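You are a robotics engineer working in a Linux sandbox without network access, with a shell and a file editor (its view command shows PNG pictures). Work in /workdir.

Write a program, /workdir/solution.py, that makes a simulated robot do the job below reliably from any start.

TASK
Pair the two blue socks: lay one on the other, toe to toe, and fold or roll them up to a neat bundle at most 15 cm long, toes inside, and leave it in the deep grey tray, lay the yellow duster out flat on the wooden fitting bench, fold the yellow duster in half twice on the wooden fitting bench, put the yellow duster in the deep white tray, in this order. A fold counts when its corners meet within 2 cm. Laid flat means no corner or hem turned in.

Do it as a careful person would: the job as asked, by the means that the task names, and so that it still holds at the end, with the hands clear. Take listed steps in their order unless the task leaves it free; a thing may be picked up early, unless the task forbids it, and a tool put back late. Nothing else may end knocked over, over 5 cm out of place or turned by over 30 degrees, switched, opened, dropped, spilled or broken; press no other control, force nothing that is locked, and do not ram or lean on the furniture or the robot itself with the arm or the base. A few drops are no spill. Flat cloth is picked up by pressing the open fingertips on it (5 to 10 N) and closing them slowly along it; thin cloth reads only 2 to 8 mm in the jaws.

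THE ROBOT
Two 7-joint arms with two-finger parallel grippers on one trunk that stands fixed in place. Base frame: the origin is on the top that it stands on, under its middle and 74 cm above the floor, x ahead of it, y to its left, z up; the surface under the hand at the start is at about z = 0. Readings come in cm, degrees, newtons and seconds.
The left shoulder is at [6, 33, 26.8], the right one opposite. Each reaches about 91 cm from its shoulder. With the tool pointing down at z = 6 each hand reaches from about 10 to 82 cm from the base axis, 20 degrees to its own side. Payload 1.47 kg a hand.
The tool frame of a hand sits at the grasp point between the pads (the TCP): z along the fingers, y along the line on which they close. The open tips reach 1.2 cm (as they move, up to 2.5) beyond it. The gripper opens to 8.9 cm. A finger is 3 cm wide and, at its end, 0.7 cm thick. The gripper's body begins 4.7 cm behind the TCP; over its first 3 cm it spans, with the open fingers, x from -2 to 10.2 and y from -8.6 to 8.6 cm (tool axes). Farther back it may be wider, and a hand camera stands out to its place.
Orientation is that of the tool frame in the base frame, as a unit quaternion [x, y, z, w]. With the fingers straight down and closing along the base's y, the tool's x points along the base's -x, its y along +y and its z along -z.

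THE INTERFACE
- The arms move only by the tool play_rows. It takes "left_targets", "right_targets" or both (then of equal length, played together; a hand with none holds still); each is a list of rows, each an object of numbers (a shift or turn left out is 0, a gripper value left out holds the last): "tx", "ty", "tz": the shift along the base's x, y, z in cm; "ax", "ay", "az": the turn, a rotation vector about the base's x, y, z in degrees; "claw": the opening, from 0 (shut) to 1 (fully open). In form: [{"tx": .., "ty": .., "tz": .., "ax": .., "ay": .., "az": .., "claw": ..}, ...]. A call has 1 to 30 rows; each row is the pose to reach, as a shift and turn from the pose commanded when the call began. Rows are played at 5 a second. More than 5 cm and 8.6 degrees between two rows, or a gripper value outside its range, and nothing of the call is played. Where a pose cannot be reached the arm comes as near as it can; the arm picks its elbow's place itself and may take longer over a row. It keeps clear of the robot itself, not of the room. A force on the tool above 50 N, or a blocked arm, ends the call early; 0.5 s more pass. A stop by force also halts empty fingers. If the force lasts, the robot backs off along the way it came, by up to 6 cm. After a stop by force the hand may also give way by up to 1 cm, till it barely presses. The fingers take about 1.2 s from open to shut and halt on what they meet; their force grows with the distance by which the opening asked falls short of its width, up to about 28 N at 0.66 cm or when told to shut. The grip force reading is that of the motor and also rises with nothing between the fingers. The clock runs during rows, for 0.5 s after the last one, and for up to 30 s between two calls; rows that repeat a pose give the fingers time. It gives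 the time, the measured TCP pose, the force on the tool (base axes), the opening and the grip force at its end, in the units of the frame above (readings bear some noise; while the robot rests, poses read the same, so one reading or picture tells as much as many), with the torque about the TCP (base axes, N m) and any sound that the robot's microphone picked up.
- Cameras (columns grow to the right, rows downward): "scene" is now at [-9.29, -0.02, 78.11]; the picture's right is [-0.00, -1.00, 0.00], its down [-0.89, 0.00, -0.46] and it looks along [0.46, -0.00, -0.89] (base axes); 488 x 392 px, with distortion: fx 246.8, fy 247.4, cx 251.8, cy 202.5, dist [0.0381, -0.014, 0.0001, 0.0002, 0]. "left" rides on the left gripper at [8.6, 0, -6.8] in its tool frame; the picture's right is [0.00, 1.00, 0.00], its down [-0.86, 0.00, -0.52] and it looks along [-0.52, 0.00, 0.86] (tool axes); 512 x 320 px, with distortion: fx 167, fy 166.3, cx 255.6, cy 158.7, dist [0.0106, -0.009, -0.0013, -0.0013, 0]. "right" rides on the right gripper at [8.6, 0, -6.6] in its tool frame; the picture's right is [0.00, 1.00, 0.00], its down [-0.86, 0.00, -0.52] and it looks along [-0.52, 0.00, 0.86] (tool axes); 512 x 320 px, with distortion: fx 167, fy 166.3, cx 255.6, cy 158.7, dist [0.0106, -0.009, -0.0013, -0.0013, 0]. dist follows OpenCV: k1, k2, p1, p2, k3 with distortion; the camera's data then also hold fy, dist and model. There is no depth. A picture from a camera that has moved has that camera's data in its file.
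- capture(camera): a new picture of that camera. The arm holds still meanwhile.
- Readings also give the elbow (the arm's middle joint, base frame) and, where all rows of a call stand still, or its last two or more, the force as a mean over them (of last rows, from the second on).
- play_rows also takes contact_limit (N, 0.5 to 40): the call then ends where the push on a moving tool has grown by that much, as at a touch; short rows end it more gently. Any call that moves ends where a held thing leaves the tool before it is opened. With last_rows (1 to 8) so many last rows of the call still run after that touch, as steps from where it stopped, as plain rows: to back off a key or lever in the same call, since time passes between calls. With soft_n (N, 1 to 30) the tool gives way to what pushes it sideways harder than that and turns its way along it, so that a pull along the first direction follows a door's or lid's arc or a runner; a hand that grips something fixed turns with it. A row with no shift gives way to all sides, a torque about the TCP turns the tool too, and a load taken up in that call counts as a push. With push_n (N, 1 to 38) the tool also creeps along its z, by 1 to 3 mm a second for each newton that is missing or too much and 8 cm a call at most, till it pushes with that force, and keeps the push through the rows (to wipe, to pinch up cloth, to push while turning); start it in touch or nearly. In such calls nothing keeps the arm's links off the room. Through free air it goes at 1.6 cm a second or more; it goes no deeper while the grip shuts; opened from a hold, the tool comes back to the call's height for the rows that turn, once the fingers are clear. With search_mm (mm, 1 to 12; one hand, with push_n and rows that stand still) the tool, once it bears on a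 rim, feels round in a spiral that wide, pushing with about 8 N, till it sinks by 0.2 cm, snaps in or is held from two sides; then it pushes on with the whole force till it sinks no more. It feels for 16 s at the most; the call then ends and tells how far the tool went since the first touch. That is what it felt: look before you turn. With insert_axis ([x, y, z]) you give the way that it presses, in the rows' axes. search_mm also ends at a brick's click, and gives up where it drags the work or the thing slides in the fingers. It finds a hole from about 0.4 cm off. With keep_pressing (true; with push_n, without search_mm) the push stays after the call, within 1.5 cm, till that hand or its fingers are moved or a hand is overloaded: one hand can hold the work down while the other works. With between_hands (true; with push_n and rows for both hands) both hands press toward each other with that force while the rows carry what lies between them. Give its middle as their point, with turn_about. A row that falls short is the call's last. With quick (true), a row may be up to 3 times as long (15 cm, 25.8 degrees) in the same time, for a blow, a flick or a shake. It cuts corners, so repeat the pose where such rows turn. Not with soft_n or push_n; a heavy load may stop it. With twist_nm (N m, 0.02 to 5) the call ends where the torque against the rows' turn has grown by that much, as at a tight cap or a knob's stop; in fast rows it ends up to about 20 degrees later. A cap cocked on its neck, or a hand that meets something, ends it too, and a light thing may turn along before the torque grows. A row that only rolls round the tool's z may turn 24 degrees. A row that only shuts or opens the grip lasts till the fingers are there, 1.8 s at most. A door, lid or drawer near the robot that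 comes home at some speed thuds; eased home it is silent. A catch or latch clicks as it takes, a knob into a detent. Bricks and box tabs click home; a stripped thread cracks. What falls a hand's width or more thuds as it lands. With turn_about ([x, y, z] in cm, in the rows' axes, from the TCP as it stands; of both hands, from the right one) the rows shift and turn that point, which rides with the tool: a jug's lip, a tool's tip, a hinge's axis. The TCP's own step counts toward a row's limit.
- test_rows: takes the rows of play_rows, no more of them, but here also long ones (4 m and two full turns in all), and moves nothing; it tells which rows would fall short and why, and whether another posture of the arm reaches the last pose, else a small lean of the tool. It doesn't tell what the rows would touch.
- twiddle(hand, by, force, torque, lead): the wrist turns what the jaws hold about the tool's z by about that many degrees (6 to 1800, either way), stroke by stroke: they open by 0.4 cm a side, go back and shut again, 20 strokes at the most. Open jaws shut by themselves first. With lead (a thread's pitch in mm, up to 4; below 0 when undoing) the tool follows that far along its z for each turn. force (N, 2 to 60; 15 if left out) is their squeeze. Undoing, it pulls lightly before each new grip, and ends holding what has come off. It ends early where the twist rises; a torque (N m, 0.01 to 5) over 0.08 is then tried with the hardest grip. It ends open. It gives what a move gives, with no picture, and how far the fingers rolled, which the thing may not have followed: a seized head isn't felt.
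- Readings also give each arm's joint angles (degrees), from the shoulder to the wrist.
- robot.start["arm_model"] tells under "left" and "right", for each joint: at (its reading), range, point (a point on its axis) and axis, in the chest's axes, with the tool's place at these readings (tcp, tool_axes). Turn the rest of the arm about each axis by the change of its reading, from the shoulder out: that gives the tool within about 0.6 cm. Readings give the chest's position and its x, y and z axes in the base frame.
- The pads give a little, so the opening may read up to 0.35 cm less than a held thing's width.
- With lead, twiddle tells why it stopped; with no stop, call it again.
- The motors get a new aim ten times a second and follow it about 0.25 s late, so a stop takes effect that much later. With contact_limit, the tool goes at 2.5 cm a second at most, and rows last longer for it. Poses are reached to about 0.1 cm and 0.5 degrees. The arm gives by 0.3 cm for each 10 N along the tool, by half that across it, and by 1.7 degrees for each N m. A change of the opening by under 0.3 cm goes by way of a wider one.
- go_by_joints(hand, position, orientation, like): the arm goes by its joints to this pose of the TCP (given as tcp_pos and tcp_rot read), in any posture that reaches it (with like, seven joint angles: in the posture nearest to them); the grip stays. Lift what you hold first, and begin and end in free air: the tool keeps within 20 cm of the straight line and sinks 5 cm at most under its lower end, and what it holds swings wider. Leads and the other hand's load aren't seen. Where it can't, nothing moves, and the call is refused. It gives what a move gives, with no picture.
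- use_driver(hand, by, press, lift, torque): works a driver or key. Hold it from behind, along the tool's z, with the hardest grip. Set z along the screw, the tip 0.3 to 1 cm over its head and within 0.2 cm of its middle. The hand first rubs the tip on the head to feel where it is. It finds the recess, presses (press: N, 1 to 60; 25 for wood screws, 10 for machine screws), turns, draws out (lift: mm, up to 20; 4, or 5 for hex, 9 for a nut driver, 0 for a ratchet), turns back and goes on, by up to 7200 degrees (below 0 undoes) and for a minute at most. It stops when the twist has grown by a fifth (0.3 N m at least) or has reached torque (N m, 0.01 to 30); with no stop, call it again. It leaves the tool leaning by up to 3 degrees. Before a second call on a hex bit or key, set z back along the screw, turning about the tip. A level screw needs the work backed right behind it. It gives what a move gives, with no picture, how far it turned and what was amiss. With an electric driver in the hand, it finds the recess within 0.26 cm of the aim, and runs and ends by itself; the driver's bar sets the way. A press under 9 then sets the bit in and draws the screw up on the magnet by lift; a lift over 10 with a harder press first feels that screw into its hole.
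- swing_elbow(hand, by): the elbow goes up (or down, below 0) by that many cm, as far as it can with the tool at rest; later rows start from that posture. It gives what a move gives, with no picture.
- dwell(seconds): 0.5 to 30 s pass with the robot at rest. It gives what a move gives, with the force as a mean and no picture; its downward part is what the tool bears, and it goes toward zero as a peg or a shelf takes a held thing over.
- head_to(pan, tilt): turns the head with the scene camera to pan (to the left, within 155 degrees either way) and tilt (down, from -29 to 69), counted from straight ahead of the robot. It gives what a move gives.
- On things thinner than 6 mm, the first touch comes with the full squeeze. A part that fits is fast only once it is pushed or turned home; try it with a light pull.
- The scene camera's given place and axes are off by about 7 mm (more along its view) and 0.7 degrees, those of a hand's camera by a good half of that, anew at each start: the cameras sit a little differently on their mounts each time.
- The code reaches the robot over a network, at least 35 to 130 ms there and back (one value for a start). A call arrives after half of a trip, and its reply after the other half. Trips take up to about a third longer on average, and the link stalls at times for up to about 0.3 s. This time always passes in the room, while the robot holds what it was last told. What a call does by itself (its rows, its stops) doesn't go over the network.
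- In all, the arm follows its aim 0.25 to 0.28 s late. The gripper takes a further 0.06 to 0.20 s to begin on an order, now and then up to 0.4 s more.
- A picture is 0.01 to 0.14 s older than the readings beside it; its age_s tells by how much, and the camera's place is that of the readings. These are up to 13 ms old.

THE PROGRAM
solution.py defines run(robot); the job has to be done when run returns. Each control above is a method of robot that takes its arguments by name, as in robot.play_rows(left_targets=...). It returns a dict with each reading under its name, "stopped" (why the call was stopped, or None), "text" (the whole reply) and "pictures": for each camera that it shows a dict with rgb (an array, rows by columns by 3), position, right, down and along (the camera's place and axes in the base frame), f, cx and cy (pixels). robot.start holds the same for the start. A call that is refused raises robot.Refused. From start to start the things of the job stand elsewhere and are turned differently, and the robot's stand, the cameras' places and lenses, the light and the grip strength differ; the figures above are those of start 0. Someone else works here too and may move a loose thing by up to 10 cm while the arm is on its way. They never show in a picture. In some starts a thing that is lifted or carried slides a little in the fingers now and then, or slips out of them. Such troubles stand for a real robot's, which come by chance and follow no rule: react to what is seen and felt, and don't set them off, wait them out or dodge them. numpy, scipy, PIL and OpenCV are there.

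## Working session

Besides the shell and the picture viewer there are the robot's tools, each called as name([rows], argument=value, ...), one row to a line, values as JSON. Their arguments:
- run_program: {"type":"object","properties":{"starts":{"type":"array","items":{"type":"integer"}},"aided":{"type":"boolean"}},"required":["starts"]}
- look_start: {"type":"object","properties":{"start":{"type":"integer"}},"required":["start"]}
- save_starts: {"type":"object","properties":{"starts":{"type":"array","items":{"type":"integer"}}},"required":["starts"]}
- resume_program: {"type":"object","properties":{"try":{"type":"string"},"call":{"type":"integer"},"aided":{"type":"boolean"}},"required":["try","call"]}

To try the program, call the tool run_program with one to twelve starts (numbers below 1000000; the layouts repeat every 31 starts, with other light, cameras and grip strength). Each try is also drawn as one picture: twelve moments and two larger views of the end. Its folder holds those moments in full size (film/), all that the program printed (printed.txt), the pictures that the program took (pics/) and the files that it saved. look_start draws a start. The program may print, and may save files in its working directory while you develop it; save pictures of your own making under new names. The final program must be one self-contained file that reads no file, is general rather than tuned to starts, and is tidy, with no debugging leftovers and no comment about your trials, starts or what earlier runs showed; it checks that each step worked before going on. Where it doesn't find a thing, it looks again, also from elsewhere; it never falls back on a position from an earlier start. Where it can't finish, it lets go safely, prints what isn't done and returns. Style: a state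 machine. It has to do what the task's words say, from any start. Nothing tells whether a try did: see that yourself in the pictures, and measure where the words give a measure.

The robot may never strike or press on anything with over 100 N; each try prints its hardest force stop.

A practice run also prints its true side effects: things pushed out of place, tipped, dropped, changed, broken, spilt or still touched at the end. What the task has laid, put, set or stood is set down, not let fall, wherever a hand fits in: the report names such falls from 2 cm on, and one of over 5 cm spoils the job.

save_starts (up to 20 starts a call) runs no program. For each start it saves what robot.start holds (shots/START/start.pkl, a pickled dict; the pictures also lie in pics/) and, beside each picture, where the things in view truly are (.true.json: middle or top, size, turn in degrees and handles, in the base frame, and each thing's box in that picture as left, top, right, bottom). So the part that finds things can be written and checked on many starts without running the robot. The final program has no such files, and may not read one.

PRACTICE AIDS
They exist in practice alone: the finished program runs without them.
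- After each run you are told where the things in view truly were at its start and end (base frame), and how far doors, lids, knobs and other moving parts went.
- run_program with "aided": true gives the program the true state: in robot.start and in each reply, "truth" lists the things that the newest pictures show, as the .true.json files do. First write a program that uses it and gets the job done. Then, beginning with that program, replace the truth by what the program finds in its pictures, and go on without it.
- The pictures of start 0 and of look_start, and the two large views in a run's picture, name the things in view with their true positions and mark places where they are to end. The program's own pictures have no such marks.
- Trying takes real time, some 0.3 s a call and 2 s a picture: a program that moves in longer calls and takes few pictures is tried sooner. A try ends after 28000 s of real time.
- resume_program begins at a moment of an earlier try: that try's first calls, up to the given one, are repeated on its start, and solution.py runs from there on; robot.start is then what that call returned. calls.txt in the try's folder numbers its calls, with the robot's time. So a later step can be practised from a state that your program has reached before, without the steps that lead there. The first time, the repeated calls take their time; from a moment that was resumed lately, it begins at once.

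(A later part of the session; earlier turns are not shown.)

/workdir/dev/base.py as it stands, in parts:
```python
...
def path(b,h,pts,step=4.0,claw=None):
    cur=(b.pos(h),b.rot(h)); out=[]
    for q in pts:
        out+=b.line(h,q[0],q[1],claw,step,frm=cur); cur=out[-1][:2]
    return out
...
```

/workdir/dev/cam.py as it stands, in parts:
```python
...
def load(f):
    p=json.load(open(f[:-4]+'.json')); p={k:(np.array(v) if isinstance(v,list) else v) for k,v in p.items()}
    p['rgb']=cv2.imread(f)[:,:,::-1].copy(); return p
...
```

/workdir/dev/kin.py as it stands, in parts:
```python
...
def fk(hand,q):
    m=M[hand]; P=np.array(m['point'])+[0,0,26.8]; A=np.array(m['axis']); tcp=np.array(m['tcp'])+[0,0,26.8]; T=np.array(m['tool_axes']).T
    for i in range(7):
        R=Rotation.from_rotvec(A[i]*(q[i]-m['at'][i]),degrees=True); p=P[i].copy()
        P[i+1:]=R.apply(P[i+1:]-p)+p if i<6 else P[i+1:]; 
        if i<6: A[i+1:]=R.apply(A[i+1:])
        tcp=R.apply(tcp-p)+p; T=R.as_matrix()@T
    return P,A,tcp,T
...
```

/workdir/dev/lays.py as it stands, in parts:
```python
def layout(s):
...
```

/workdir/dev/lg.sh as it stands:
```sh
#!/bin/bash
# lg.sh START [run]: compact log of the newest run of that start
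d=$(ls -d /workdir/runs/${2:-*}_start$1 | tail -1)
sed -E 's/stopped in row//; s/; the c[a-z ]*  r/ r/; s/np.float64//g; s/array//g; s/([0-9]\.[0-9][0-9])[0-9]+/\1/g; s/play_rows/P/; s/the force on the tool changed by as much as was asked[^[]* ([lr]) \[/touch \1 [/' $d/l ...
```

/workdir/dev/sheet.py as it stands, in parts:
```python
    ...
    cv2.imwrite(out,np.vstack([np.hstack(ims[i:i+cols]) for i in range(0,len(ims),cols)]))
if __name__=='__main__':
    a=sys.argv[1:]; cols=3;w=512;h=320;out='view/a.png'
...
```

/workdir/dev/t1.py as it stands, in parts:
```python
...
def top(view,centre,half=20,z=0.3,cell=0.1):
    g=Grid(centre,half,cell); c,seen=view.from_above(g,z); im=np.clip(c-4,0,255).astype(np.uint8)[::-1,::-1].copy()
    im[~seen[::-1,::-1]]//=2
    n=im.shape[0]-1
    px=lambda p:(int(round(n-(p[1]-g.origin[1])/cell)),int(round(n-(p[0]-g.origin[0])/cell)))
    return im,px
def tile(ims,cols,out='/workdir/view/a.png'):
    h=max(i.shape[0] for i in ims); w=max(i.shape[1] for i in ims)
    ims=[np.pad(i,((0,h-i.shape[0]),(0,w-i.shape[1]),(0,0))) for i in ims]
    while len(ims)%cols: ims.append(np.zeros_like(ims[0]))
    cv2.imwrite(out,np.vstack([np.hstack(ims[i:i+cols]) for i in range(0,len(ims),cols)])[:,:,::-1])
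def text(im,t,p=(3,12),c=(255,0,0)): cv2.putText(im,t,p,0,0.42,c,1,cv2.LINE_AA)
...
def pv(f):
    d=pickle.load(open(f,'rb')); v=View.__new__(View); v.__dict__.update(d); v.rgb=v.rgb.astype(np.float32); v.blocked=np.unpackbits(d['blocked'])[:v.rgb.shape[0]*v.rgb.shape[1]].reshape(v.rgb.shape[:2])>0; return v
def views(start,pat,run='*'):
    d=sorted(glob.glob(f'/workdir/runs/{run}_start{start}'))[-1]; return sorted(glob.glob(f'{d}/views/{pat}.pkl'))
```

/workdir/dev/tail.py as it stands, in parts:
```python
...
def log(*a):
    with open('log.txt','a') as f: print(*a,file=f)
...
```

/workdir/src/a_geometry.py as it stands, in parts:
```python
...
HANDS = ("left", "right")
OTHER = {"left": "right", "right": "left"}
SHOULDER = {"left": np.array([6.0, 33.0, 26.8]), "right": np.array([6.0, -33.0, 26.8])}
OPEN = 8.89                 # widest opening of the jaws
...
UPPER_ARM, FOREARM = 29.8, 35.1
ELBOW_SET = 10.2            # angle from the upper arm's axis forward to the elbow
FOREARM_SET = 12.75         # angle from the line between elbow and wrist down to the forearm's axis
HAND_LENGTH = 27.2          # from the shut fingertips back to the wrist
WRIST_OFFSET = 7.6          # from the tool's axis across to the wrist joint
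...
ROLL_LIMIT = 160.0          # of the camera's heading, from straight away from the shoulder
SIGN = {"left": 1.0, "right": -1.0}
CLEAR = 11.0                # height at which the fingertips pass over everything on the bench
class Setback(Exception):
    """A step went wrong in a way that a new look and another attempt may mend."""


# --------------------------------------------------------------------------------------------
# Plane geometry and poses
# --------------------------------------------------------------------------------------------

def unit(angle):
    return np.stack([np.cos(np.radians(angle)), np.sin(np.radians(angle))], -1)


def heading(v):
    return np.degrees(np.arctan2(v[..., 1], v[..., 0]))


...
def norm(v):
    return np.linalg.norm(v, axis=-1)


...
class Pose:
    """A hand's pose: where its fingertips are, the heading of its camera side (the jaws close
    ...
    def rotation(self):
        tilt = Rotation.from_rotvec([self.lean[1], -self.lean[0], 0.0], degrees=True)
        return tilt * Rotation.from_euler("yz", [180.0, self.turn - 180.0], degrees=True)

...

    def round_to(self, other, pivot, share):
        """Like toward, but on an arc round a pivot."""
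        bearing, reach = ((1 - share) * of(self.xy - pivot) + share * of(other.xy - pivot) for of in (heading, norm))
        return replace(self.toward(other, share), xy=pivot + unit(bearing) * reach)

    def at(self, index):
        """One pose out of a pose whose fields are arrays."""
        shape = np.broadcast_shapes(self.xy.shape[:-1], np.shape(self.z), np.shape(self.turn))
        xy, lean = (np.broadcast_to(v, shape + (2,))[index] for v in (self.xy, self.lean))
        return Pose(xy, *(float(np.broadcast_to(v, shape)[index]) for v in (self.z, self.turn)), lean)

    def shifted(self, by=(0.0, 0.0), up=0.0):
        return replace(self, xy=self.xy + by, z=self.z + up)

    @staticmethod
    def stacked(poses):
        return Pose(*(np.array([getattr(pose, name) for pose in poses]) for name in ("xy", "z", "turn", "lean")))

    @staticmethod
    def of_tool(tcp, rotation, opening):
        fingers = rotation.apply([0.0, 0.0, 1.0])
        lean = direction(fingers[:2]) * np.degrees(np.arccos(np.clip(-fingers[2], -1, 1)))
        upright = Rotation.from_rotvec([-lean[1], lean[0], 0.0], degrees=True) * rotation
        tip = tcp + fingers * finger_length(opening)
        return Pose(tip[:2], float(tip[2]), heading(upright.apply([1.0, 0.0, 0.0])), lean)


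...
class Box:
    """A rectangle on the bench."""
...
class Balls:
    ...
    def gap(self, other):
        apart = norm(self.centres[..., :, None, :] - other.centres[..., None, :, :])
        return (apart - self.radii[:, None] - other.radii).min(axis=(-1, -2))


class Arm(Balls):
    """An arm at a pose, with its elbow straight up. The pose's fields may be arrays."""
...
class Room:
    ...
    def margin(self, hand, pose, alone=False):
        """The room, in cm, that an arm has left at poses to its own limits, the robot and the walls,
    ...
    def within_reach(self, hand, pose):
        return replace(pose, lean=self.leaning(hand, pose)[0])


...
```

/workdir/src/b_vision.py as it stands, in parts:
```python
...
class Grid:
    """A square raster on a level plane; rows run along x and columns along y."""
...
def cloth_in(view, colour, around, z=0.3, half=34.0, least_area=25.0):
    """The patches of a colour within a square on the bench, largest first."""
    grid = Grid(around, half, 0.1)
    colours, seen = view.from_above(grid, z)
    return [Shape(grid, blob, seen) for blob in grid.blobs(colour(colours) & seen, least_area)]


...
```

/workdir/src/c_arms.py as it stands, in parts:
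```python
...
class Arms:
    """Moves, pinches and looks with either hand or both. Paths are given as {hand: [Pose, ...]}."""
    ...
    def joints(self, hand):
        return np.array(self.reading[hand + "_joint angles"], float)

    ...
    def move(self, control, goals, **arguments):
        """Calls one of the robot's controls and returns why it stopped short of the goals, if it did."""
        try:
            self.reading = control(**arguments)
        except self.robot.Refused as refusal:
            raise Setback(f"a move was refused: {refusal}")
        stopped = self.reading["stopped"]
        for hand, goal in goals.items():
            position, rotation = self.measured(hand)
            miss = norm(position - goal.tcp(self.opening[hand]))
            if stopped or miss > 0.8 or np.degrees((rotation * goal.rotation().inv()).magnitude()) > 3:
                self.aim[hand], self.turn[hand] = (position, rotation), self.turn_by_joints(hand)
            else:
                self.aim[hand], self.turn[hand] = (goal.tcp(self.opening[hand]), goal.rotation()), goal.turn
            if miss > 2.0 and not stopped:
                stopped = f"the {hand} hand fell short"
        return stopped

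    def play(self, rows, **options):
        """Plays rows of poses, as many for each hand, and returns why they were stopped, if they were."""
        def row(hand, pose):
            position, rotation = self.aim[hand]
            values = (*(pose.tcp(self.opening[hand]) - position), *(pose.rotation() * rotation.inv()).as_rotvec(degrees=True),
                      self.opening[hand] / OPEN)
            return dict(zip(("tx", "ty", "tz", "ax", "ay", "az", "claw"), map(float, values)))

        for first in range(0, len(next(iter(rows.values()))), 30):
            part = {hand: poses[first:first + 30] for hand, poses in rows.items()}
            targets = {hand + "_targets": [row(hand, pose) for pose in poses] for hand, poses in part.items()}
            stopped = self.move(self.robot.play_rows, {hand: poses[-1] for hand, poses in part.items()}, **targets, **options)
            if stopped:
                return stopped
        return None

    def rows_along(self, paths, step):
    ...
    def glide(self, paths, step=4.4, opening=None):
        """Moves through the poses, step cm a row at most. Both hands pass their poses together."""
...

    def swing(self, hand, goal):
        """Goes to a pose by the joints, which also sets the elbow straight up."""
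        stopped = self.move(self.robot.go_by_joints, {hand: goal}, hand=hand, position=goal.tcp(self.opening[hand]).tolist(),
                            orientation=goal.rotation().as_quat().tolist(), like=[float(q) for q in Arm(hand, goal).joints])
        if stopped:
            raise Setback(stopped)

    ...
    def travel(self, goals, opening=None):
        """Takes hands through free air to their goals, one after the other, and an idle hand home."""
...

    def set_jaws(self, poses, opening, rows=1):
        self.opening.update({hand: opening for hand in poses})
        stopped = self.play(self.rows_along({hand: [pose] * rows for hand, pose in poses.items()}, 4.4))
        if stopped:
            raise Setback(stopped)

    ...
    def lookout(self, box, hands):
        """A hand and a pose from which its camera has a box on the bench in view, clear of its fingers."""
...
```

```bash
cd /workdir; W=260 dev/lg.sh 0 | sed -n '224,238p'; echo; W=260 dev/lg.sh 5 | sed -n '15,24p' | grep -v "  T"; W=260 dev/lg.sh 13 | sed -n '15,24p'| grep -v "  T"; cat dev/kin.py dev/lays.py; cat runs/021_start0/calls.txt | tail -12
```

```text
[107] P 4 r4 t175.9   l [46.95,5.94,3.53] F[-0.1,-0.3,0.7] w3.98 g0.1 E[19,25,52] J[31,22,3,124,-2,34,-34] r [57.7,-16.48,3.72] F[0.1,-0.2,0.2] w3.99 g0.0 E[24,-27,50] J[17,29,0,111,-1,39,85]
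[108] P 5 r6 t177.5  5 (left hand): touch l [46.96,5.85,2.8] F[-0.9,-1.1,2.0] w3.97 g0.6 E[20,24,52] J[31,23,3,124,-2,33,-34]
[109] P 5 r6 t179.1  5 (right hand): touch r [57.65,-16.48,2.81] F[0.7,0.1,2.2] w3.99 g0.2 E[24,-27,50] J[17,30,0,112,-1,38,85]
[110] P 5 r8 t180.7   l [47.1,5.83,2.81] F[-0.3,-0.3,5.3] w0.42 g28.3 E[20,24,52] J[31,23,2,124,-2,33,-34] r [57.72,-16.3,2.78] F[1.1,0.0,6.2] w0.42 g28.1 E[24,-27,49] J[17,30,1,111,0,38,85]
[111] P 12 r17 t183.7   l [49.98,-6.33,32.41] F[0.5,-0.1,0.5] w0.42 g27.8 E[19,23,51] J[36,24,8,70,-3,86,-24] r [58.91,-28.48,32.47] F[0.2,-0.3,-0.4] w0.42 g27.7 E[16,-32,55] J[9,11,-5,88,1,82,72]
[112] P 26 r5 t185.8  7 (left hand): touch l [49.57,-5.42,32.45] F[1.4,-2.2,-0.4] w0.42 g27.3 E[18,23,52] J[36,22,8,73,-3,85,-25] r [59.23,-29.24,32.31] F[-0.4,2.5,-0.3] w0.42 g28.5 E[16,-32,55] J[8,10,-5,89,1,80,71]
[113] P 1 r2 t186.5   l [49.63,-5.62,32.4] F[-0.1,-1.1,-0.7] w0.42 g28.1 E[18,23,52] J[36,22,8,72,-3,86,-24] r [59.36,-29.0,32.55] F[0.0,-0.2,-0.1] w0.42 g28.3 E[16,-32,55] J[9,11,-5,88,1,81,71]
[114] P 20 r12 t191.1   l [18.82,-18.36,3.3] F[0.7,-1.6,0.0] w0.42 g27.8 E[14,16,50] J[60,29,16,114,-13,39,18] r [28.58,-41.86,3.22] F[-0.5,0.6,0.0] w0.42 g27.8 E[1,-34,56] J[-8,-19,-18,175,-14,23,55]
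[115] P 1 r4 t192.5   l [18.69,-18.36,3.19] F[-0.3,-0.1,-0.8] w4.46 g0.1 E[14,16,50] J[61,29,16,114,-13,39,18] r [28.58,-41.87,3.13] F[-1.1,-0.1,-0.2] w4.44 g0.0 E[1,-34,56] J[-8,-18,-18,175,-14,23,55]
[116] P 4 r5 t194.0   l [18.71,-18.5,11.22] F[0.7,-0.6,-0.6] w4.46 g0.0 E[12,19,52] J[59,20,19,112,-9,49,15] r [28.34,-41.79,11.14] F[1.2,1.1,-0.2] w4.44 g0.1 E[-9,-32,52] J[-8,-40,-16,171,-13,49,56]
== lay_out
[117] P 1 r2 t195.6   l [18.78,-18.61,12.24] F[0.9,0.7,0.8] w8.88 g0.0 E[12,20,53] J[58,20,19,111,-8,51,15] r [28.45,-41.77,13.35] F[0.6,-0.5,0.0] w4.44 g0.0 E[-11,-32,52] J[-8,-43,-15,168,-12,54,56]
SETBACK a move was refused: it found no way there; nothing moved
== lay_out
SETBACK a move was refused: it found no way there; nothing moved

[7] P 5 r1 t8.4   l [37.91,56.21,14.98] F[-0.7,-0.2,-0.3] w8.88 g0.0 E[7,33,56] J[-41,-8,5,140,1,49,143]
[8] go_by_joints  r1 t9.3   l [37.86,55.9,15.21] F[-0.1,-1.1,0.0] w8.88 g0.0 E[6,33,57] J[-36,-9,0,140,0,49,144]
     like [-36, -10, 0, 139, 0, 51, 144]
[9] P 5 r1 t10.9   r [28.96,9.68,15.24] F[-0.4,0.0,0.9] w8.88 g0.1 E[28,-32,47] J[168,-45,-93,117,-49,69,-84]
[10] go_by_joints  r1 t12.6 stopped (right hand): the arm was blocked (forearm on something outside) r [31.32,8.13,30.0] F[0.3,-0.1,-0.2] w8.88 g0.1 E[18,-38,53] J[136,-30,-64,119,-35,64,-94]
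     like [62, 8, 0, 119, 0, 54, -118]
SETBACK stopped (right hand): the arm was blocked (forearm on something outside); the commanded pose is now the measured one
[7] P 4 r1 t8.3   l [35.49,54.14,15.03] F[0.1,0.4,0.3] w8.89 g0.0 E[4,31,57] J[-37,-14,1,146,0,49,144]
[8] go_by_joints  r0 t9.1   l [35.69,54.11,15.23] F[0.0,-0.1,0.6] w8.89 g0.0 E[4,31,57] J[-37,-14,1,145,0,49,144]
     like [-35, -15, 0, 144, 0, 51, 145]
[9] P 8 r2 t11.3   r [24.85,-36.05,15.18] F[-0.5,0.6,0.3] w8.89 g0.1 E[-10,-11,39] J[-47,-73,37,171,36,80,138]
[10] go_by_joints  r1 t12.6 stopped (right hand): the arm was blocked r [24.55,-35.98,16.05] F[0.2,0.3,-0.1] w8.89 g0.2 E[-15,-19,43] J[-29,-67,19,172,19,74,153]
     like [-9, -62, 0, 171, 0, 70, 171]
SETBACK stopped (right hand): the arm was blocked; the commanded pose is now the measured one
exec(open('/workdir/dev/t1.py').read()); exec(open('/workdir/dev/lays.py').read())
import re,os
M=pickle.load(open('/workdir/shots/0/start.pkl','rb'))['arm_model']
def fk(hand,q):
    m=M[hand]; P=np.array(m['point'])+[0,0,26.8]; A=np.array(m['axis']); tcp=np.array(m['tcp'])+[0,0,26.8]; T=np.array(m['tool_axes']).T
    for i in range(7):
        R=Rotation.from_rotvec(A[i]*(q[i]-m['at'][i]),degrees=True); p=P[i].copy()
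        P[i+1:]=R.apply(P[i+1:]-p)+p if i<6 else P[i+1:]; 
        if i<6: A[i+1:]=R.apply(A[i+1:])
        tcp=R.apply(tcp-p)+p; T=R.as_matrix()@T
    return P,A,tcp,T
def entries():
    for f in glob.glob('/workdir/runs/*/log.txt'):
        s=int(f.split('start')[1].split('/')[0])
        for line in open(f):
            for m in re.finditer(r' ([lr]) (\[[^]]*\]) F\S+ w\S+ g\S+ E(\[[^]]*\]) J(\[[^]]*\])',line):
                yield s,f,line,{'l':'left','r':'right'}[m[1]],np.array(json.loads(m[2])),np.array(json.loads(m[3])),np.array(json.loads(m[4]),float)
def layout(s):
    th={}
    for k in [s]+[x for x in map(int,__import__('os').listdir('/workdir/shots')) if x%31==s and x!=s]:
      for c in('scene','left','right'):
        for t in json.load(open(f'/workdir/shots/{k}/pics/000_{c}.true.json'))['things']:
            if 'bench' in t['name']: th['bench']=Box(np.array(t['top'][:2]),t['yaw'],np.array(t['size']))
            elif 'tray' in t['name']: th[t['name'].split()[1]]=Box(np.array(t.get('centre',t.get('top'))[:2]),t['yaw'],np.array([21.,20]) if 'white' in t['name'] else np.array([20.,19]))
            elif 'duster' in t['name']: th['duster']=t
    R=Room(th['bench']); R.trays={k:th[k] for k in('white','grey') if k in th}; R.duster=th['duster']; return R
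def draw(R,cell=0.4):
    im=np.full((330,420,3),255,np.uint8); px=lambda p:np.round(np.stack([(100-p[...,1])/cell,(110-p[...,0])/cell],-1)).astype(np.int32)
    cv2.fillPoly(im,[px(R.bench.corners())],(235,215,180))
    for t in R.trays.values(): cv2.fillPoly(im,[px(t.corners())],(130,130,130))
    for f in(*SHOULDER.values(),np.zeros(2)): cv2.circle(im,tuple(px(f[:2])),int(6.5/cell),(0,0,0),-1)
    cv2.circle(im,tuple(px(np.array(R.duster['centre'][:2]))),int(9/cell),(230,190,0),1)
    return im,px
106 174.4 s capture
107 175.9 s play_rows
108 177.5 s play_rows
109 179.1 s play_rows
110 180.7 s play_rows
111 183.7 s play_rows
112 185.8 s play_rows
113 186.5 s play_rows
114 191.1 s play_rows
115 192.5 s play_rows
116 194.0 s play_rows
117 195.6 s play_rows
```

View /workdir/runs/021_start0/film.png

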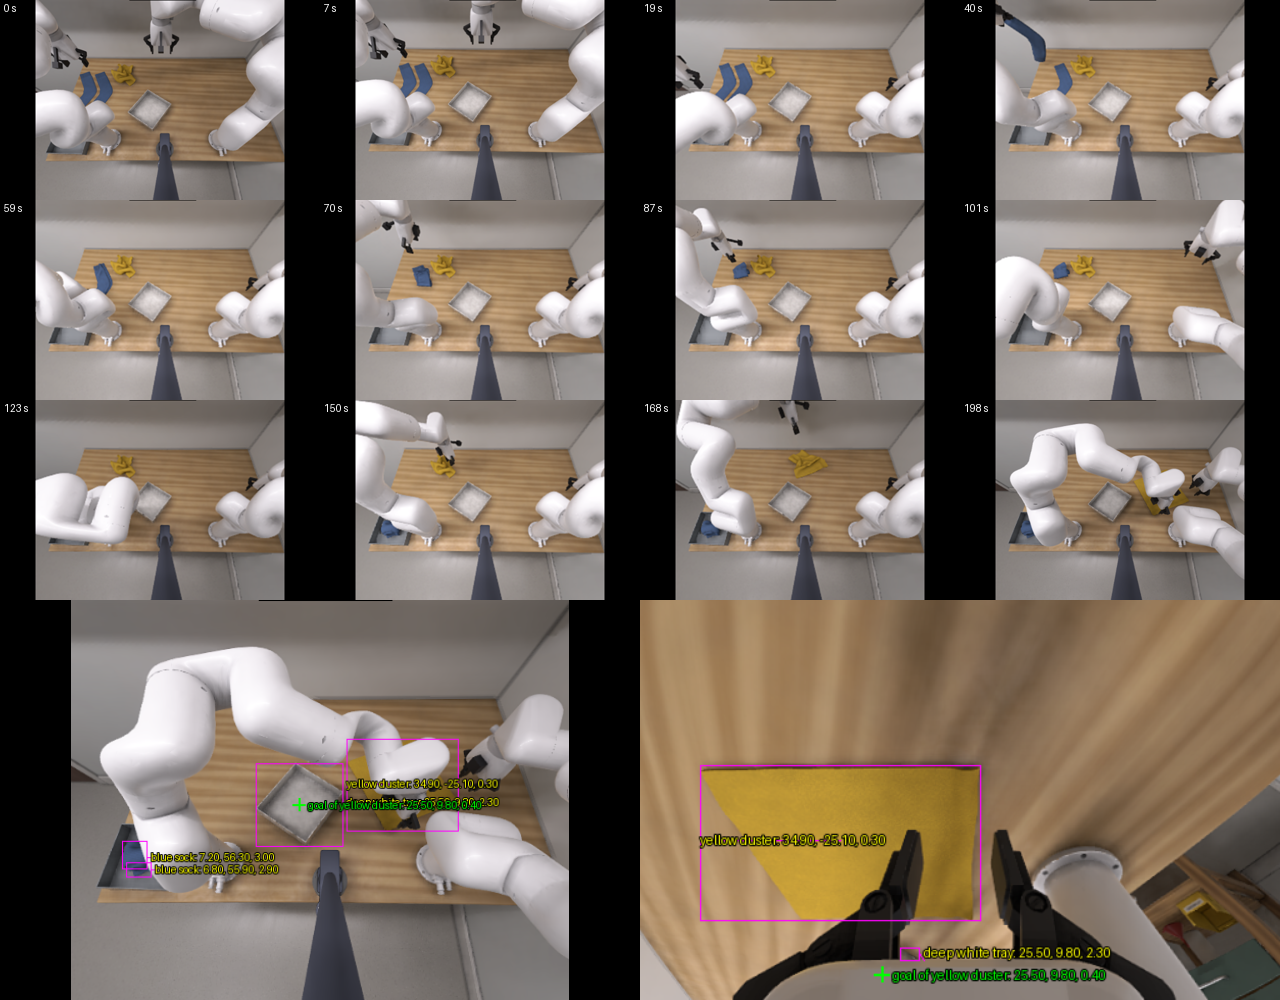

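```bash
cd /workdir; cat > dev/v_socks.py <<'EOF'
exec(open('/workdir/dev/t1.py').read())
import os,re
# v_socks.py cols pattern starts...: overview pictures of the socks with true marks
def truth_after(f,key='blue'):
    d=os.path.dirname(os.path.dirname(f)); n=int(os.path.basename(f)[:3]); out=[]; on=False
    for line in open(d+'/log.txt'):
        if line.startswith('['): on=line.startswith(f'[{n}] ')
        elif on and line.startswith('     T '+key): out.append(np.array(json.loads(line[12:line.index(' top')])))
    return out
if __name__=='__main__':
  cols=int(sys.argv[1]); ims=[]; half=float(os.environ.get('H',14)); key=os.environ.get('K','blue')
  for s in sys.argv[3:]:
    for f in sum([views(s,p,os.environ.get('R','*')) for p in sys.argv[2].split(',')],[]):
        v=pv(f); b=os.path.basename(f)[:-4].split('_')
        if b[1]=='scene' or v.position[2]<30: continue
        sh=cloth_in(v,is_blue if key=='blue' else is_yellow,v.position[:2])
        if not sh or norm(sh[0].centre-v.position[:2])>26: continue
        im,px=top(v,sh[0].box.centre,half,z=1.5 if key=='blue' else 0.5,cell=half/125); im=np.clip(im*(1.5 if key=='blue' else 1.0),0,255).astype(np.uint8)
        for k,c in enumerate(truth_after(f,key)):
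            for j,p in enumerate(c): cv2.circle(im,px(p),3,[(255,0,0),(0,255,0),(255,255,0) if key=='blue' else (0,0,255),(255,255,0) if key=='blue' else (0,0,0)][j],1 if k else -1)
        text(im,f'{s} {"_".join(b[2:])} {b[0]} {sh[0].box.size.round(1)} {sh[0].area:.0f}',(3,im.shape[0]-5)); ims.append(im)
  tile(ims,cols)
EOF
H=20 python dev/v_socks.py 4 '*socks,*fold_*' 0
cat > /tmp/a.py <<'EOF'
exec(open('/workdir/dev/kin.py').read())
for s,q in((5,[136,-30,-64,119,-35,64,-94]),(13,[-29,-67,19,172,19,74,153])):
    R=layout(s); st=pickle.load(open(f'/workdir/shots/{s}/start.pkl','rb'))
    print(s,'bench',R.bench,'start',st['right_tcp_pos'],st['right_joint angles'],st['right_elbow'])
    P,A,tcp,T=fk('right',q); print(P); print(R.wall_offsets-P[:,:2]@R.wall_normals.T, R.wall_normals)
seen=set()
for s in range(31):
    st=pickle.load(open(f'/workdir/shots/{s}/start.pkl','rb')); R=layout(s)
    print(s,round(R.bench.angle),np.round(R.wall_offsets-SHOULDER['right'][:2]@R.wall_normals.T).astype(int),np.round(st['right_tcp_pos']).astype(int),np.round(st['right_joint angles']).astype(int),np.round(st['right_elbow']).astype(int),'L',np.round(st['left_joint angles']).astype(int))
EOF
python /tmp/a.py
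```

```text
5 bench Box(centre=array([27.6,  7.1]), angle=-135.0, size=array([134.,  78.])) start [32.04, 1.12, 34.12] [145.6, -43.4, -64.0, 105.9, -38.3, 95.1, -94.6] [23.9, -39.73, 49.62]
[[  6.   -33.    26.8 ]
 [  6.   -33.    26.8 ]
 [ 16.54 -43.18  52.18]
 [ 18.38 -38.4   53.33]
 [ 26.69  -4.3   52.22]
 [ 26.69  -4.3   52.22]
 [ 28.7    5.09  44.49]]
[[25.92 23.37]
 [25.92 23.37]
 [11.27 23.63]
 [13.35 28.3 ]
 [31.58 58.29]
 [31.58 58.29]
 [36.8  66.35]] [[ 0.71 -0.71]
 [-0.71 -0.71]]
13 bench Box(centre=array([29.5, 24.5]), angle=-90.0, size=array([134.,  78.])) start [54.94, -33.01, 29.87] [-102.2, -26.3, 87.1, 101.7, 26.6, 80.8, 159.9] [13.62, -21.35, 53.11]
[[  6.   -33.    26.8 ]
 [  6.   -33.    26.8 ]
 [-17.6  -19.92  38.25]
 [-15.07 -19.37  42.81]
 [ 17.36 -32.7   40.82]
 [ 17.36 -32.7   40.82]
 [ 24.31 -36.02  31.2 ]]
[[62.5   9.5 ]
 [62.5   9.5 ]
 [86.1  22.58]
 [83.57 23.13]
 [51.14  9.8 ]
 [51.14  9.8 ]
 [44.19  6.48]] [[ 1.  0.]
 [ 0. -1.]]
0 -90 [68 34] [46  2 32] [  33   11    9   89   -2   81 -138] [ 14 -27  54] L [-47 -28  21 129  10  78 150]
1 -90 [68 14] [46  5 27] [  38   14    6   92   -1   74 -136] [ 15 -25  54] L [-70 -24  38 123  14  76 142]
2 -90 [62 10] [46  6 26] [  40   16    5   91   -1   73 -135] [ 16 -24  54] L [-44 -22   7 119   3  83 142]
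3 -135 [26 38] [53 -8 21] [ -16   17   48  104  -14   65 -142] [ 18 -32  54] L [-64 -26  35 117  15  84 147]
4 -90 [68 34] [39  6 31] [  45    6    5   96    0   78 -130] [ 12 -27  55] L [-35 -21   6 124   2  76 150]
5 -135 [26 23] [32  1 34] [146 -43 -64 106 -38  95 -95] [ 24 -40  50] L [-38 -13  12 115   3  78 154]
6 -90 [62 10] [45  9 29] [  43   19    5   82   -2   78 -132] [ 17 -23  53] L [-40 -22   8 125   3  76 147]
7 -90 [68 34] [39  4 34] [  44    3    4   95    0   82 -132] [ 10 -28  56] L [-43 -42  20 145  14  76 149]
8 -90 [68 34] [39  5 31] [  46    5    4   97    0   78 -130] [ 11 -27  55] L [-77 -22  51 126  18  69 145]
9 -90 [68 34] [39  4 29] [  43    3    5  103    0   74 -132] [ 10 -28  56] L [-32 -20  11 127   4  73 157]
10 -135 [26 28] [53  3 27] [  25   25   17   77   -7   78 -138] [ 21 -25  51] L [-73 -22  44 130  16  66 143]
11 -90 [68 34] [46  8 28] [  41   18    6   85   -2   77 -133] [ 16 -23  53] L [-63 -21  34 130  12  68 144]
12 -135 [26 28] [46  6 27] [  -3   27   61   89  -24   78 -120] [ 22 -29  52] L [-56 -25  26 123  11  80 146]
13 -90 [62 10] [ 55 -33  30] [-102  -26   87  102   27   81  160] [ 14 -21  53] L [-33 -23   7 128   3  75 152]
14 -90 [68 14] [46  1 33] [  32   10   10   88   -2   82 -139] [ 14 -27  55] L [-44 -24  18 121   7  82 152]
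15 -90 [68 34] [46  4 25] [  36   14    7   96   -2   70 -136] [ 15 -26  54] L [-74 -22  46 129  17  68 143]
16 -90 [62 10] [39  6 28] [  46    6    4  102    0   73 -130] [ 11 -27  56] L [-44 -21  12 119   4  82 146]
17 -90 [62 10] [46  2 33] [  36   12    6   87   -1   82 -138] [ 15 -26  55] L [-45 -35  12 139   7  76 143]
18 -90 [68 34] [46  3 27] [  34   12    9   95   -2   74 -137] [ 15 -26  55] L [-46 -14  18 117   4  77 150]
19 -90 [68 34] [39  6 32] [  43    6    8   96   -1   79 -130] [ 12 -27  56] L [-43 -21  10 127   4  74 146]
20 -90 [68 34] [46  6 24] [  40   17    6   93   -2   70 -134] [ 16 -24  53] L [-47 -23  12 125   5  78 142]
21 -135 [26 38] [59 -7 22] [  -3   28   37   88  -18   70 -143] [ 24 -30  51] L [-57 -15  38 126  10  66 156]
22 -90 [62 10] [46  1 24] [  27   10   14  103   -3   67 -138] [ 14 -27  55] L [-53 -46  30 131  21  91 150]
23 -90 [62 10] [45  9 28] [  43   19    4   83   -1   78 -133] [ 17 -23  53] L [-44 -35  23 128  13  85 154]
24 -135 [26 28] [46  4 34] [ -11   36   81   78  -35   94 -115] [ 25 -31  50] L [-46 -20  30 127  10  71 160]
25 -135 [26 28] [46  0 24] [ -22   25   72  102  -25   71 -122] [ 21 -34  53] L [-43 -21  12 124   4  77 147]
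26 -90 [68 34] [46  2 28] [  33   11    9   94   -2   74 -137] [ 15 -26  54] L [-42 -19  14 129   5  69 149]
27 -135 [26 23] [53  0 24] [  16   23   24   88   -9   72 -139] [ 20 -27  52] L [-41 -26  17 123   7  82 153]
28 -135 [26 28] [53 -2 25] [   2   22   39   90  -14   73 -137] [ 21 -29  52] L [-39 -27  23 132  11  74 158]
29 -90 [62 10] [39  5 32] [  45    4    4   97    0   79 -131] [ 11 -27  56] L [-40 -21   4 118   1  82 143]
30 -90 [62 20] [39  6 31] [  43    6    7   96   -1   78 -129] [ 12 -27  55] L [-56 -22  25 123   9  77 145]
```

View /workdir/view/a.png

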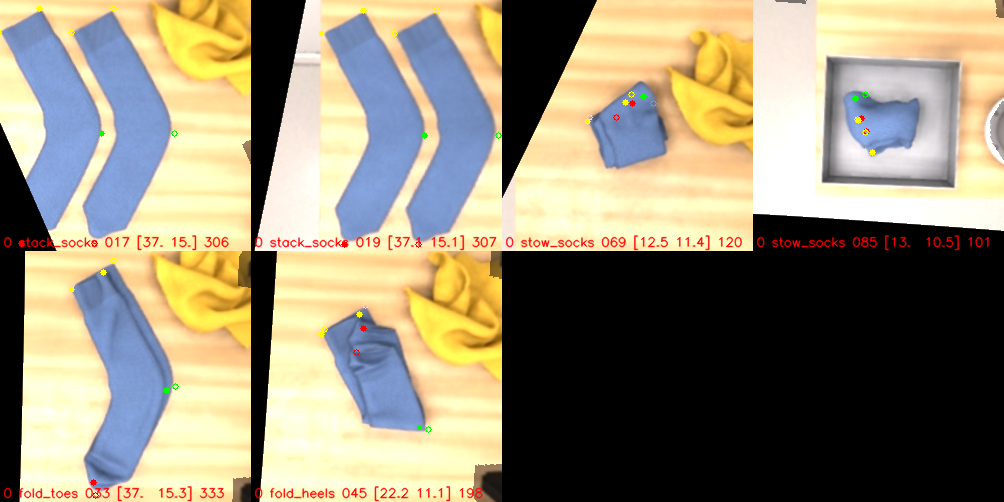

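```bash
cd /workdir; python - <<'EOF'
import json,pickle
d=json.load(open('shots/0/pics/000_scene.true.json'))
for k,v in d.items():
    if k!='things': print(k,str(v)[:900])
for t in d['things']: print(json.dumps(t)[:520])
st=pickle.load(open('shots/0/start.pkl','rb'))
print(st['arm_model']['left']['range'],st['arm_model']['right']['range'])
print(st.keys())
EOF
cat runs/021_start0/printed.txt | head; ls runs/021_start0/pics | tail -4
```

```text
time_s 0.0
{"name": "blue sock", "centre": [40.0, 58.6, 0.3], "corners": [[22.2, 63.4, 0.6], [23.3, 57.7, 0.5], [59.4, 60.1, 0.3], [55.7, 66.7, 0.6]], "top_z": 1.0, "own_corners": [[21.9, 63.0, 0.6], [39.4, 50.2, 0.2], [59.4, 60.1, 0.3], [55.7, 66.7, 0.6]], "lies_open": 1.0, "neck": [37.2, 59.8, 0.2], "box": [86, 140, 120, 208]}
{"name": "blue sock", "centre": [40.0, 46.9, 0.3], "corners": [[22.3, 51.7, 0.6], [23.3, 46.0, 0.5], [59.4, 48.4, 0.3], [55.7, 55.0, 0.6]], "top_z": 1.0, "own_corners": [[21.9, 51.3, 0.6], [39.4, 38.5, 0.2], [59.4, 48.4, 0.3], [55.7, 55.0, 0.6]], "lies_open": 1.0, "neck": [37.2, 48.1, 0.2], "box": [113, 140, 151, 203]}
{"name": "yellow duster", "centre": [56.2, 32.4, 1.9], "corners": [[48.5, 34.9, 0.7], [49.6, 22.8, 1.3], [64.7, 26.0, 1.9], [60.3, 42.5, 1.5]], "top_z": 5.6, "own_corners": [[65.4, 38.7, 1.5], [64.7, 28.0, 0.3], [45.4, 26.5, 0.5], [60.3, 42.5, 1.5]], "lies_open": 0.3, "box": [148, 124, 196, 169]}
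{"name": "wooden fitting bench", "top": [34.5, -0.5, 0.0], "size": [134.0, 78.0], "yaw": -90.0}
{"name": "deep white tray", "top": [25.5, 9.8, 0.4], "size": [20.2, 19.2], "yaw": -34.0}
{"name": "deep white tray", "centre": [25.5, 9.8, 2.3], "size": [21.0, 20.0, 4.6], "yaw": -34.0, "tilt": 0, "foot_top_z": [0.0, 4.6], "box": [181, 176, 266, 257]}
{"name": "deep grey tray", "centre": [7.2, 54.9, 2.3], "size": [20.0, 19.0, 4.6], "yaw": -92.0, "tilt": 0, "foot_top_z": [0.0, 4.6], "box": [19, 276, 108, 305]}
[[-175.0, 175.0], [-116.0, 118.0], [-175.0, 175.0], [-3.0, 181.0], [-175.0, 175.0], [-95.0, 178.0], [-175.0, 175.0]] [[-175.0, 175.0], [-116.0, 118.0], [-175.0, 175.0], [-3.0, 181.0], [-175.0, 175.0], [-95.0, 178.0], [-175.0, 175.0]]
dict_keys(['stopped', 'text', 'time_s', 'left_tcp_pos', 'left_tcp_rot', 'left_ft_force', 'left_wrist_torque', 'left_gripper_width', 'left_gripper_force', 'left_joint angles', 'left_elbow', 'right_tcp_pos', 'right_tcp_rot', 'right_ft_force', 'right_wrist_torque', 'right_gripper_width', 'right_gripper_force', 'right_joint angles', 'right_elbow', 'chest position', 'chest axes', 'head pan, tilt', 'pictures', 'arm_model'])
128_left.json
128_left.png
129_right.json
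129_right.png
```

```bash
cd /workdir; cat > dev/fake.py <<'EOF'
exec(open('/workdir/dev/kin.py').read())
class Fake:
    """kinematic stand-in: reaches every pose, elbow up"""
    class Refused(Exception): pass
    def __init__(s,start,verbose=True):
        s.start=dict(pickle.load(open(f'/workdir/shots/{start}/start.pkl','rb'))); s.r=dict(s.start); s.verbose=verbose
    def put(s,hand,pos,quat,J=None):
        s.r[hand+'_tcp_pos']=list(pos); s.r[hand+'_tcp_rot']=list(quat)
        if J is not None: s.r[hand+'_joint angles']=list(J)
    def go_by_joints(s,hand,position,orientation,like):
        if s.verbose: print('swing',hand,np.round(position),np.round(like))
        s.put(hand,position,orientation,like); return dict(s.r,stopped=None)
    def play_rows(s,**k):
        for hand in HANDS:
            if hand+'_targets' in k:
                t=k[hand+'_targets'][-1]; R=Rotation.from_rotvec([t['ax'],t['ay'],t['az']],degrees=True)*Rotation.from_quat(s.r[hand+'_tcp_rot'])
                s.put(hand,np.array(s.r[hand+'_tcp_pos'])+[t['tx'],t['ty'],t['tz']],R.as_quat())
        return dict(s.r,stopped=None)
EOF
cat > /tmp/a.py <<'EOF'
exec(open('/workdir/dev/fake.py').read())
F=Fake(0)
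for h,q in(('left',[58,20,19,111,-8,51,15]),('right',[-8,-43,-15,168,-12,54,56])):
    P,A,tcp,T=fk(h,q); F.put(h,tcp,Rotation.from_matrix(T).as_quat(),q)
F.start=F.r; A=Arms(F); A.room=layout(0)
print(A.room.home)
h,p=A.lookout(Box(np.array([35,-25.]),22,np.full(2,35.)),HANDS); print(h,p)
A.travel({h:p},OPEN)
EOF
python /tmp/a.py
```

```text
{'left': Pose(xy=array([20.5 , 58.11]), z=11.0, turn=60.0, lean=array([0., 0.])), 'right': Pose(xy=array([ 24.64, -55.22]), z=11.0, turn=-50.0, lean=array([0., 0.]))}
left Pose(xy=array([ 32.05, -19.1 ]), z=np.float64(34.36406587564851), turn=np.float64(-63.43494882292201), lean=array([  5.81, -11.63]))
swing left [ 32. -19.  36.] [63.  9.  0. 87.  0. 71.  0.]
swing right [ 25. -55.  12.] [-50. -29.   0. 160.   0.  48.  -0.]
```

```bash
cd /workdir; cp -r src src_v1; python - <<'EOF'
import re
p='src/a_geometry.py'; s=open(p).read()
old=s[s.index('    def round_to(self'):s.index('    def at(self, index)')]
s=s.replace(old,'')
s=s.replace('''    @staticmethod
    def of_tool(tcp''','''    @staticmethod
    def of_joints(hand, joints):
        """The poses of an arm with its elbow straight up, for rows of joint angles."""
        bearing, upper, fore = -SIGN[hand] * joints[:, 0], joints[:, 1], joints[:, 1] + joints[:, 3]
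        fingers = fore + joints[:, 5]
        rise, reach = (UPPER_ARM * unit(upper + ELBOW_SET) + FOREARM * unit(fore - FOREARM_SET)
                       + WRIST_OFFSET * unit(fingers - 90) + HAND_LENGTH * unit(fingers)).T
        return Pose(SHOULDER[hand][:2] + unit(bearing) * reach[:, None], SHOULDER[hand][2] + rise,
                    bearing + SIGN[hand] * joints[:, 6], unit(bearing) * (180 - fingers)[:, None])

    @staticmethod
    def of_tool(tcp''')
s=s.replace('''    """A step went wrong in a way that a new look and another attempt may mend."""
''','''    """A step went wrong in a way that a new look and another attempt may mend."""


class NoWay(Setback):
    """The robot refused a move; nothing has moved."""
''')
open(p,'w').write(s)

p='src/c_arms.py'; s=open(p).read()
s=s.replace('raise Setback(f"a move was refused','raise NoWay(f"a move was refused')
a=s.index('    def swing(self'); b=s.index('    def set_jaws')
s=s[:a]+'''    def swing(self, hand, goal, share=1.0):
        """Goes to a pose by the joints, and that share of the way to a posture with the elbow straight up."""
        like = (1 - share) * self.joints(hand) + share * np.array(Arm(hand, goal).joints)
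        stopped = self.move(self.robot.go_by_joints, {hand: goal}, hand=hand, position=goal.tcp(self.opening[hand]).tolist(),
                            orientation=goal.rotation().as_quat().tolist(), like=like.tolist())
        if stopped:
            raise Setback(stopped)

    def route(self, hand, goal, other_pose):
        """The way to a goal, direct or by one pose between, that keeps most clear, and how cramped it is."""
        start, base, other = self.pose(hand), SHOULDER[hand][:2], Arm(OTHER[hand], other_pose)
        start = replace(start, z=max(start.z, CLEAR))

        def cramped(a, b):
            poses = Pose.of_joints(hand, np.linspace(Arm(hand, a).joints, Arm(hand, b).joints, 9))
            bow = np.hypot(norm(poses.xy - np.linspace(*poses.xy[[0, -1]], 9)), poses.z - np.linspace(*poses.z[[0, -1]], 9))
            lacks = (0.5 - self.room.margin(hand, poses)[1:-1], (8.0 - Arm(hand, poses).gap(other)[1:]) / 4, 1.5 - Arm(hand, poses).gap(other)[1:],
                     (bow - 16.0) / 2, CLEAR - 2.0 - poses.z)
            return sum(np.maximum(lack, 0.0).sum() for lack in lacks) + norm(a.xy - b.xy) / 100

        ways = [(cramped(start, goal), [goal])]
        for share in (0.0, 0.5, 1.0) if ways[0][0] > 1.0 else ():
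            bearing = (1 - share) * heading(start.xy - base) + share * heading(goal.xy - base)
            roll = (Arm(hand, start).roll + Arm(hand, goal).roll) / 2
            for reach in (29.0, 37.0, 45.0, 53.0, 61.0):
                between = Pose(base + unit(bearing) * reach, CLEAR, bearing + roll)
                stop = 1.0 + max(0.5 - self.room.margin(hand, between), 0.0)
                ways.append((stop + cramped(start, between) + cramped(between, goal), [between, goal]))
        return min(ways, key=lambda way: way[0])

    def travel(self, goals, opening=None):
        """Takes hands through free air to their goals, one after the other, and an idle hand home."""
        goals = {hand: self.room.within_reach(hand, replace(goal, z=max(goal.z, CLEAR))) for hand, goal in goals.items()}
        jaws = {hand: opening if opening is not None and hand in goals else self.opening[hand] for hand in HANDS}
        goals = {**self.room.home, **goals}
        now = {hand: self.pose(hand) for hand in HANDS}
        rising = {hand: [replace(now[hand], z=max(now[hand].z, CLEAR))] for hand in HANDS
                  if now[hand].z < CLEAR - 1.0 or jaws[hand] != self.opening[hand]}
        if rising:
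            self.opening.update(jaws)
            self.glide(rising)
        orders = sorted(OTHER.items(), key=lambda order: self.route(order[0], goals[order[0]], now[order[1]])[0]
                        + self.route(order[1], goals[order[1]], goals[order[0]])[0])
        for order in orders:
            try:
                for hand in order:
                    if len(self.rows_along({hand: [goals[hand]]}, 0.5)[hand]) > 1 or abs(self.joints(hand)[2]) > 15:
                        for pose in self.route(hand, goals[hand], self.pose(OTHER[hand]))[1]:
                            self.swing(hand, pose)
                return
            except NoWay:
                continue
        for hand in orders[0]:
            self.glide({hand: self.route(hand, goals[hand], self.pose(OTHER[hand]))[1]})

    def straighten(self, hand):
        """Brings an arm out of whatever posture it has: low into the nearest roomy place, then elbow up."""
        now = self.pose(hand)
        xy = Grid(now.xy, 36.0, 3.0).points.reshape(-1, 2)
        bearing = heading(xy - SHOULDER[hand][:2])
        places = Pose(xy, CLEAR + 3.0, bearing + np.clip(now.turn - bearing, 10 - ROLL_LIMIT, ROLL_LIMIT - 10))
        room = np.minimum(self.room.margin(hand, places), Arm(hand, places).gap(Arm(OTHER[hand], self.pose(OTHER[hand]))))
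        place = places.at(np.argmax(np.minimum(room, 2.0) - norm(xy - now.xy) / 20))
        self.glide({hand: [place]})
        for steps_left in range(1 + int(abs(self.joints(hand)[2]) / 25), 0, -1):
            self.swing(hand, place, 1 / steps_left)

'''+s[b:]
open(p,'w').write(s)
EOF
cat > /tmp/a.py <<'EOF'
exec(open('/workdir/dev/fake.py').read())
p=Pose(np.array([40,10.]),12.,30.,np.array([10,-6.7])); print(Pose.of_joints('left',np.array([Arm('left',p).joints])))
F=Fake(0)
for h,q in(('left',[58,20,19,111,-8,51,15]),('right',[-8,-43,-15,168,-12,54,56])):
    P,A,tcp,T=fk(h,q); F.put(h,tcp,Rotation.from_matrix(T).as_quat(),q)
F.start=F.r; A=Arms(F); A.room=layout(0)
h,p=A.lookout(Box(np.array([35,-25.]),22,np.full(2,35.)),HANDS); print(h,p)
A.travel({h:p},OPEN)
for s in (5,13,24):
    print(s); A=Arms(Fake(s)); A.room=layout(s); A.straighten('right'); A.travel({})
EOF
python /tmp/a.py
```

```text
Pose(xy=array([[39.98,  9.98]]), z=array([12.]), turn=array([30.]), lean=array([[ 9.97, -6.75]]))
left Pose(xy=array([ 32.05, -19.1 ]), z=np.float64(34.36406587564851), turn=np.float64(-63.43494882292201), lean=array([  5.81, -11.63]))
swing left [19.  7. 12.] [ 63. -29.   0. 160.   0.  48.   5.]
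swing left [ 32. -19.  36.] [63.  9.  0. 87.  0. 71.  0.]
swing right [ 25. -55.  12.] [-50. -29.   0. 160.   0.  48.   0.]
5
swing right [29.  7. 15.] [ 117.  -28.  -43.  112.  -26.   81. -103.]
swing right [29.  7. 15.] [  89.  -13.  -21.  118.  -13.   67. -111.]
swing right [29.  7. 15.] [  60.    3.    0.  124.    0.   53. -120.]
swing left [21. 58. 12.] [-60. -29.   0. 160.   0.  48.   0.]
swing right [28.  6. 12.] [ 60.   3.   0. 129.   0.  47. -60.]
swing right [ 34. -25.  12.] [ 15. -29.   0. 160.   0.  48.  -0.]
13
swing right [ 58. -12.  15.] [-71. -15.  65. 102.  20.  75. 157.]
swing right [ 58. -12.  15.] [-40.  -3.  44. 101.  13.  70. 155.]
swing right [ 58. -12.  15.] [ -9.   9.  22. 101.   7.  64. 152.]
swing right [ 58. -12.  15.] [ 22.  20.   0. 101.   0.  59. 150.]
swing left [21. 58. 12.] [-60. -29.   0. 160.   0.  48.   0.]
swing right [ 50. -12.  12.] [ 25.  10.   0. 121.   0.  49.   0.]
24
swing right [46.  4. 15.] [   3.   31.   60.   85.  -27.   85. -121.]
swing right [46.  4. 15.] [  16.   27.   40.   91.  -18.   76. -126.]
swing right [46.  4. 15.] [  30.   22.   20.   98.   -9.   67. -131.]
swing right [46.  4. 15.] [  43.   18.    0.  104.    0.   58. -137.]
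swing left [21. 58. 12.] [-60. -29.   0. 160.   0.  48.   0.]
swing right [ 38. -15.  12.] [ 29. -11.   0. 146.   0.  46. -68.]
swing right [ 34. -25.  12.] [ 15. -29.   0. 160.   0.  48.  -0.]
```

```bash
cd /workdir; cat > /tmp/a.py <<'EOF'
exec(open('/workdir/dev/fake.py').read())
F=Fake(0)
for h,q in(('left',[58,20,19,111,-8,51,15]),('right',[-8,-43,-15,168,-12,54,56])):
    P,A,tcp,T=fk(h,q); F.put(h,tcp,Rotation.from_matrix(T).as_quat(),q); print(h,P[[3,4,6]],tcp)
F.start=F.r; A=Arms(F); A.room=R=layout(0)
h,p=A.lookout(Box(np.array([35,-25.]),22,np.full(2,35.)),HANDS)
L,Rr=A.pose('left'),A.pose('right')
for a,b in((L,Rr),(p,Rr),(L,R.home['right']),(p,R.home['right'])): print(Arm('left',a).gap(Arm('right',b)))
print(A.route('left',p,Rr)[0],A.route('right',R.home['right'],p)[0],'|',A.route('right',R.home['right'],L)[0],A.route('left',p,R.home['right'])[0])
for hand,a,b,o in(('left',L,p,Rr),('left',L,p,R.home['right']),('right',Rr,R.home['right'],L)):
    ps=Pose.of_joints(hand,np.linspace(Arm(hand,a).joints,Arm(hand,b).joints,9)); print(Arm(hand,ps).gap(Arm(OTHER[hand],o)),R.margin(hand,ps))
print(fk('left',Arm('left',p).joints)[0][[3,4,6]])
EOF
python /tmp/a.py
```

```text
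left [[ 12.34  19.64  52.64]
 [ 18.19 -11.08  36.66]
 [ 19.31 -18.47  26.86]] [ 19.21 -18.3   11.88]
right [[-10.31 -32.08  51.69]
 [ 20.99 -40.32  38.06]
 [ 28.55 -41.87  28.45]] [ 28.74 -41.8   13.47]
2.657667240647722
5.129332102510766
3.6784581910089393
13.889772197681761
3.57502087908734 0.9909002830164284 | 6.520150715135666 1.8854810945814013
[2.66 2.45 2.94 2.14 1.24 1.13 1.81 3.2  5.13] [3.57 4.17 5.05 6.15 7.28 8.05 8.82 9.1  8.2 ]
[ 3.68  4.38  5.5   6.99  8.77 10.08 11.08 12.36 13.89] [3.57 4.17 5.05 6.15 7.28 8.05 8.82 9.1  8.2 ]
[2.66 3.85 5.07 6.32 5.74 5.14 4.59 4.1  3.68] [6.77 7.2  7.64 8.08 7.03 5.54 4.06 2.61 1.2 ]
[[ 10.41  24.19  54.89]
 [ 26.    -6.99  59.14]
 [ 30.28 -15.56  51.39]]
```

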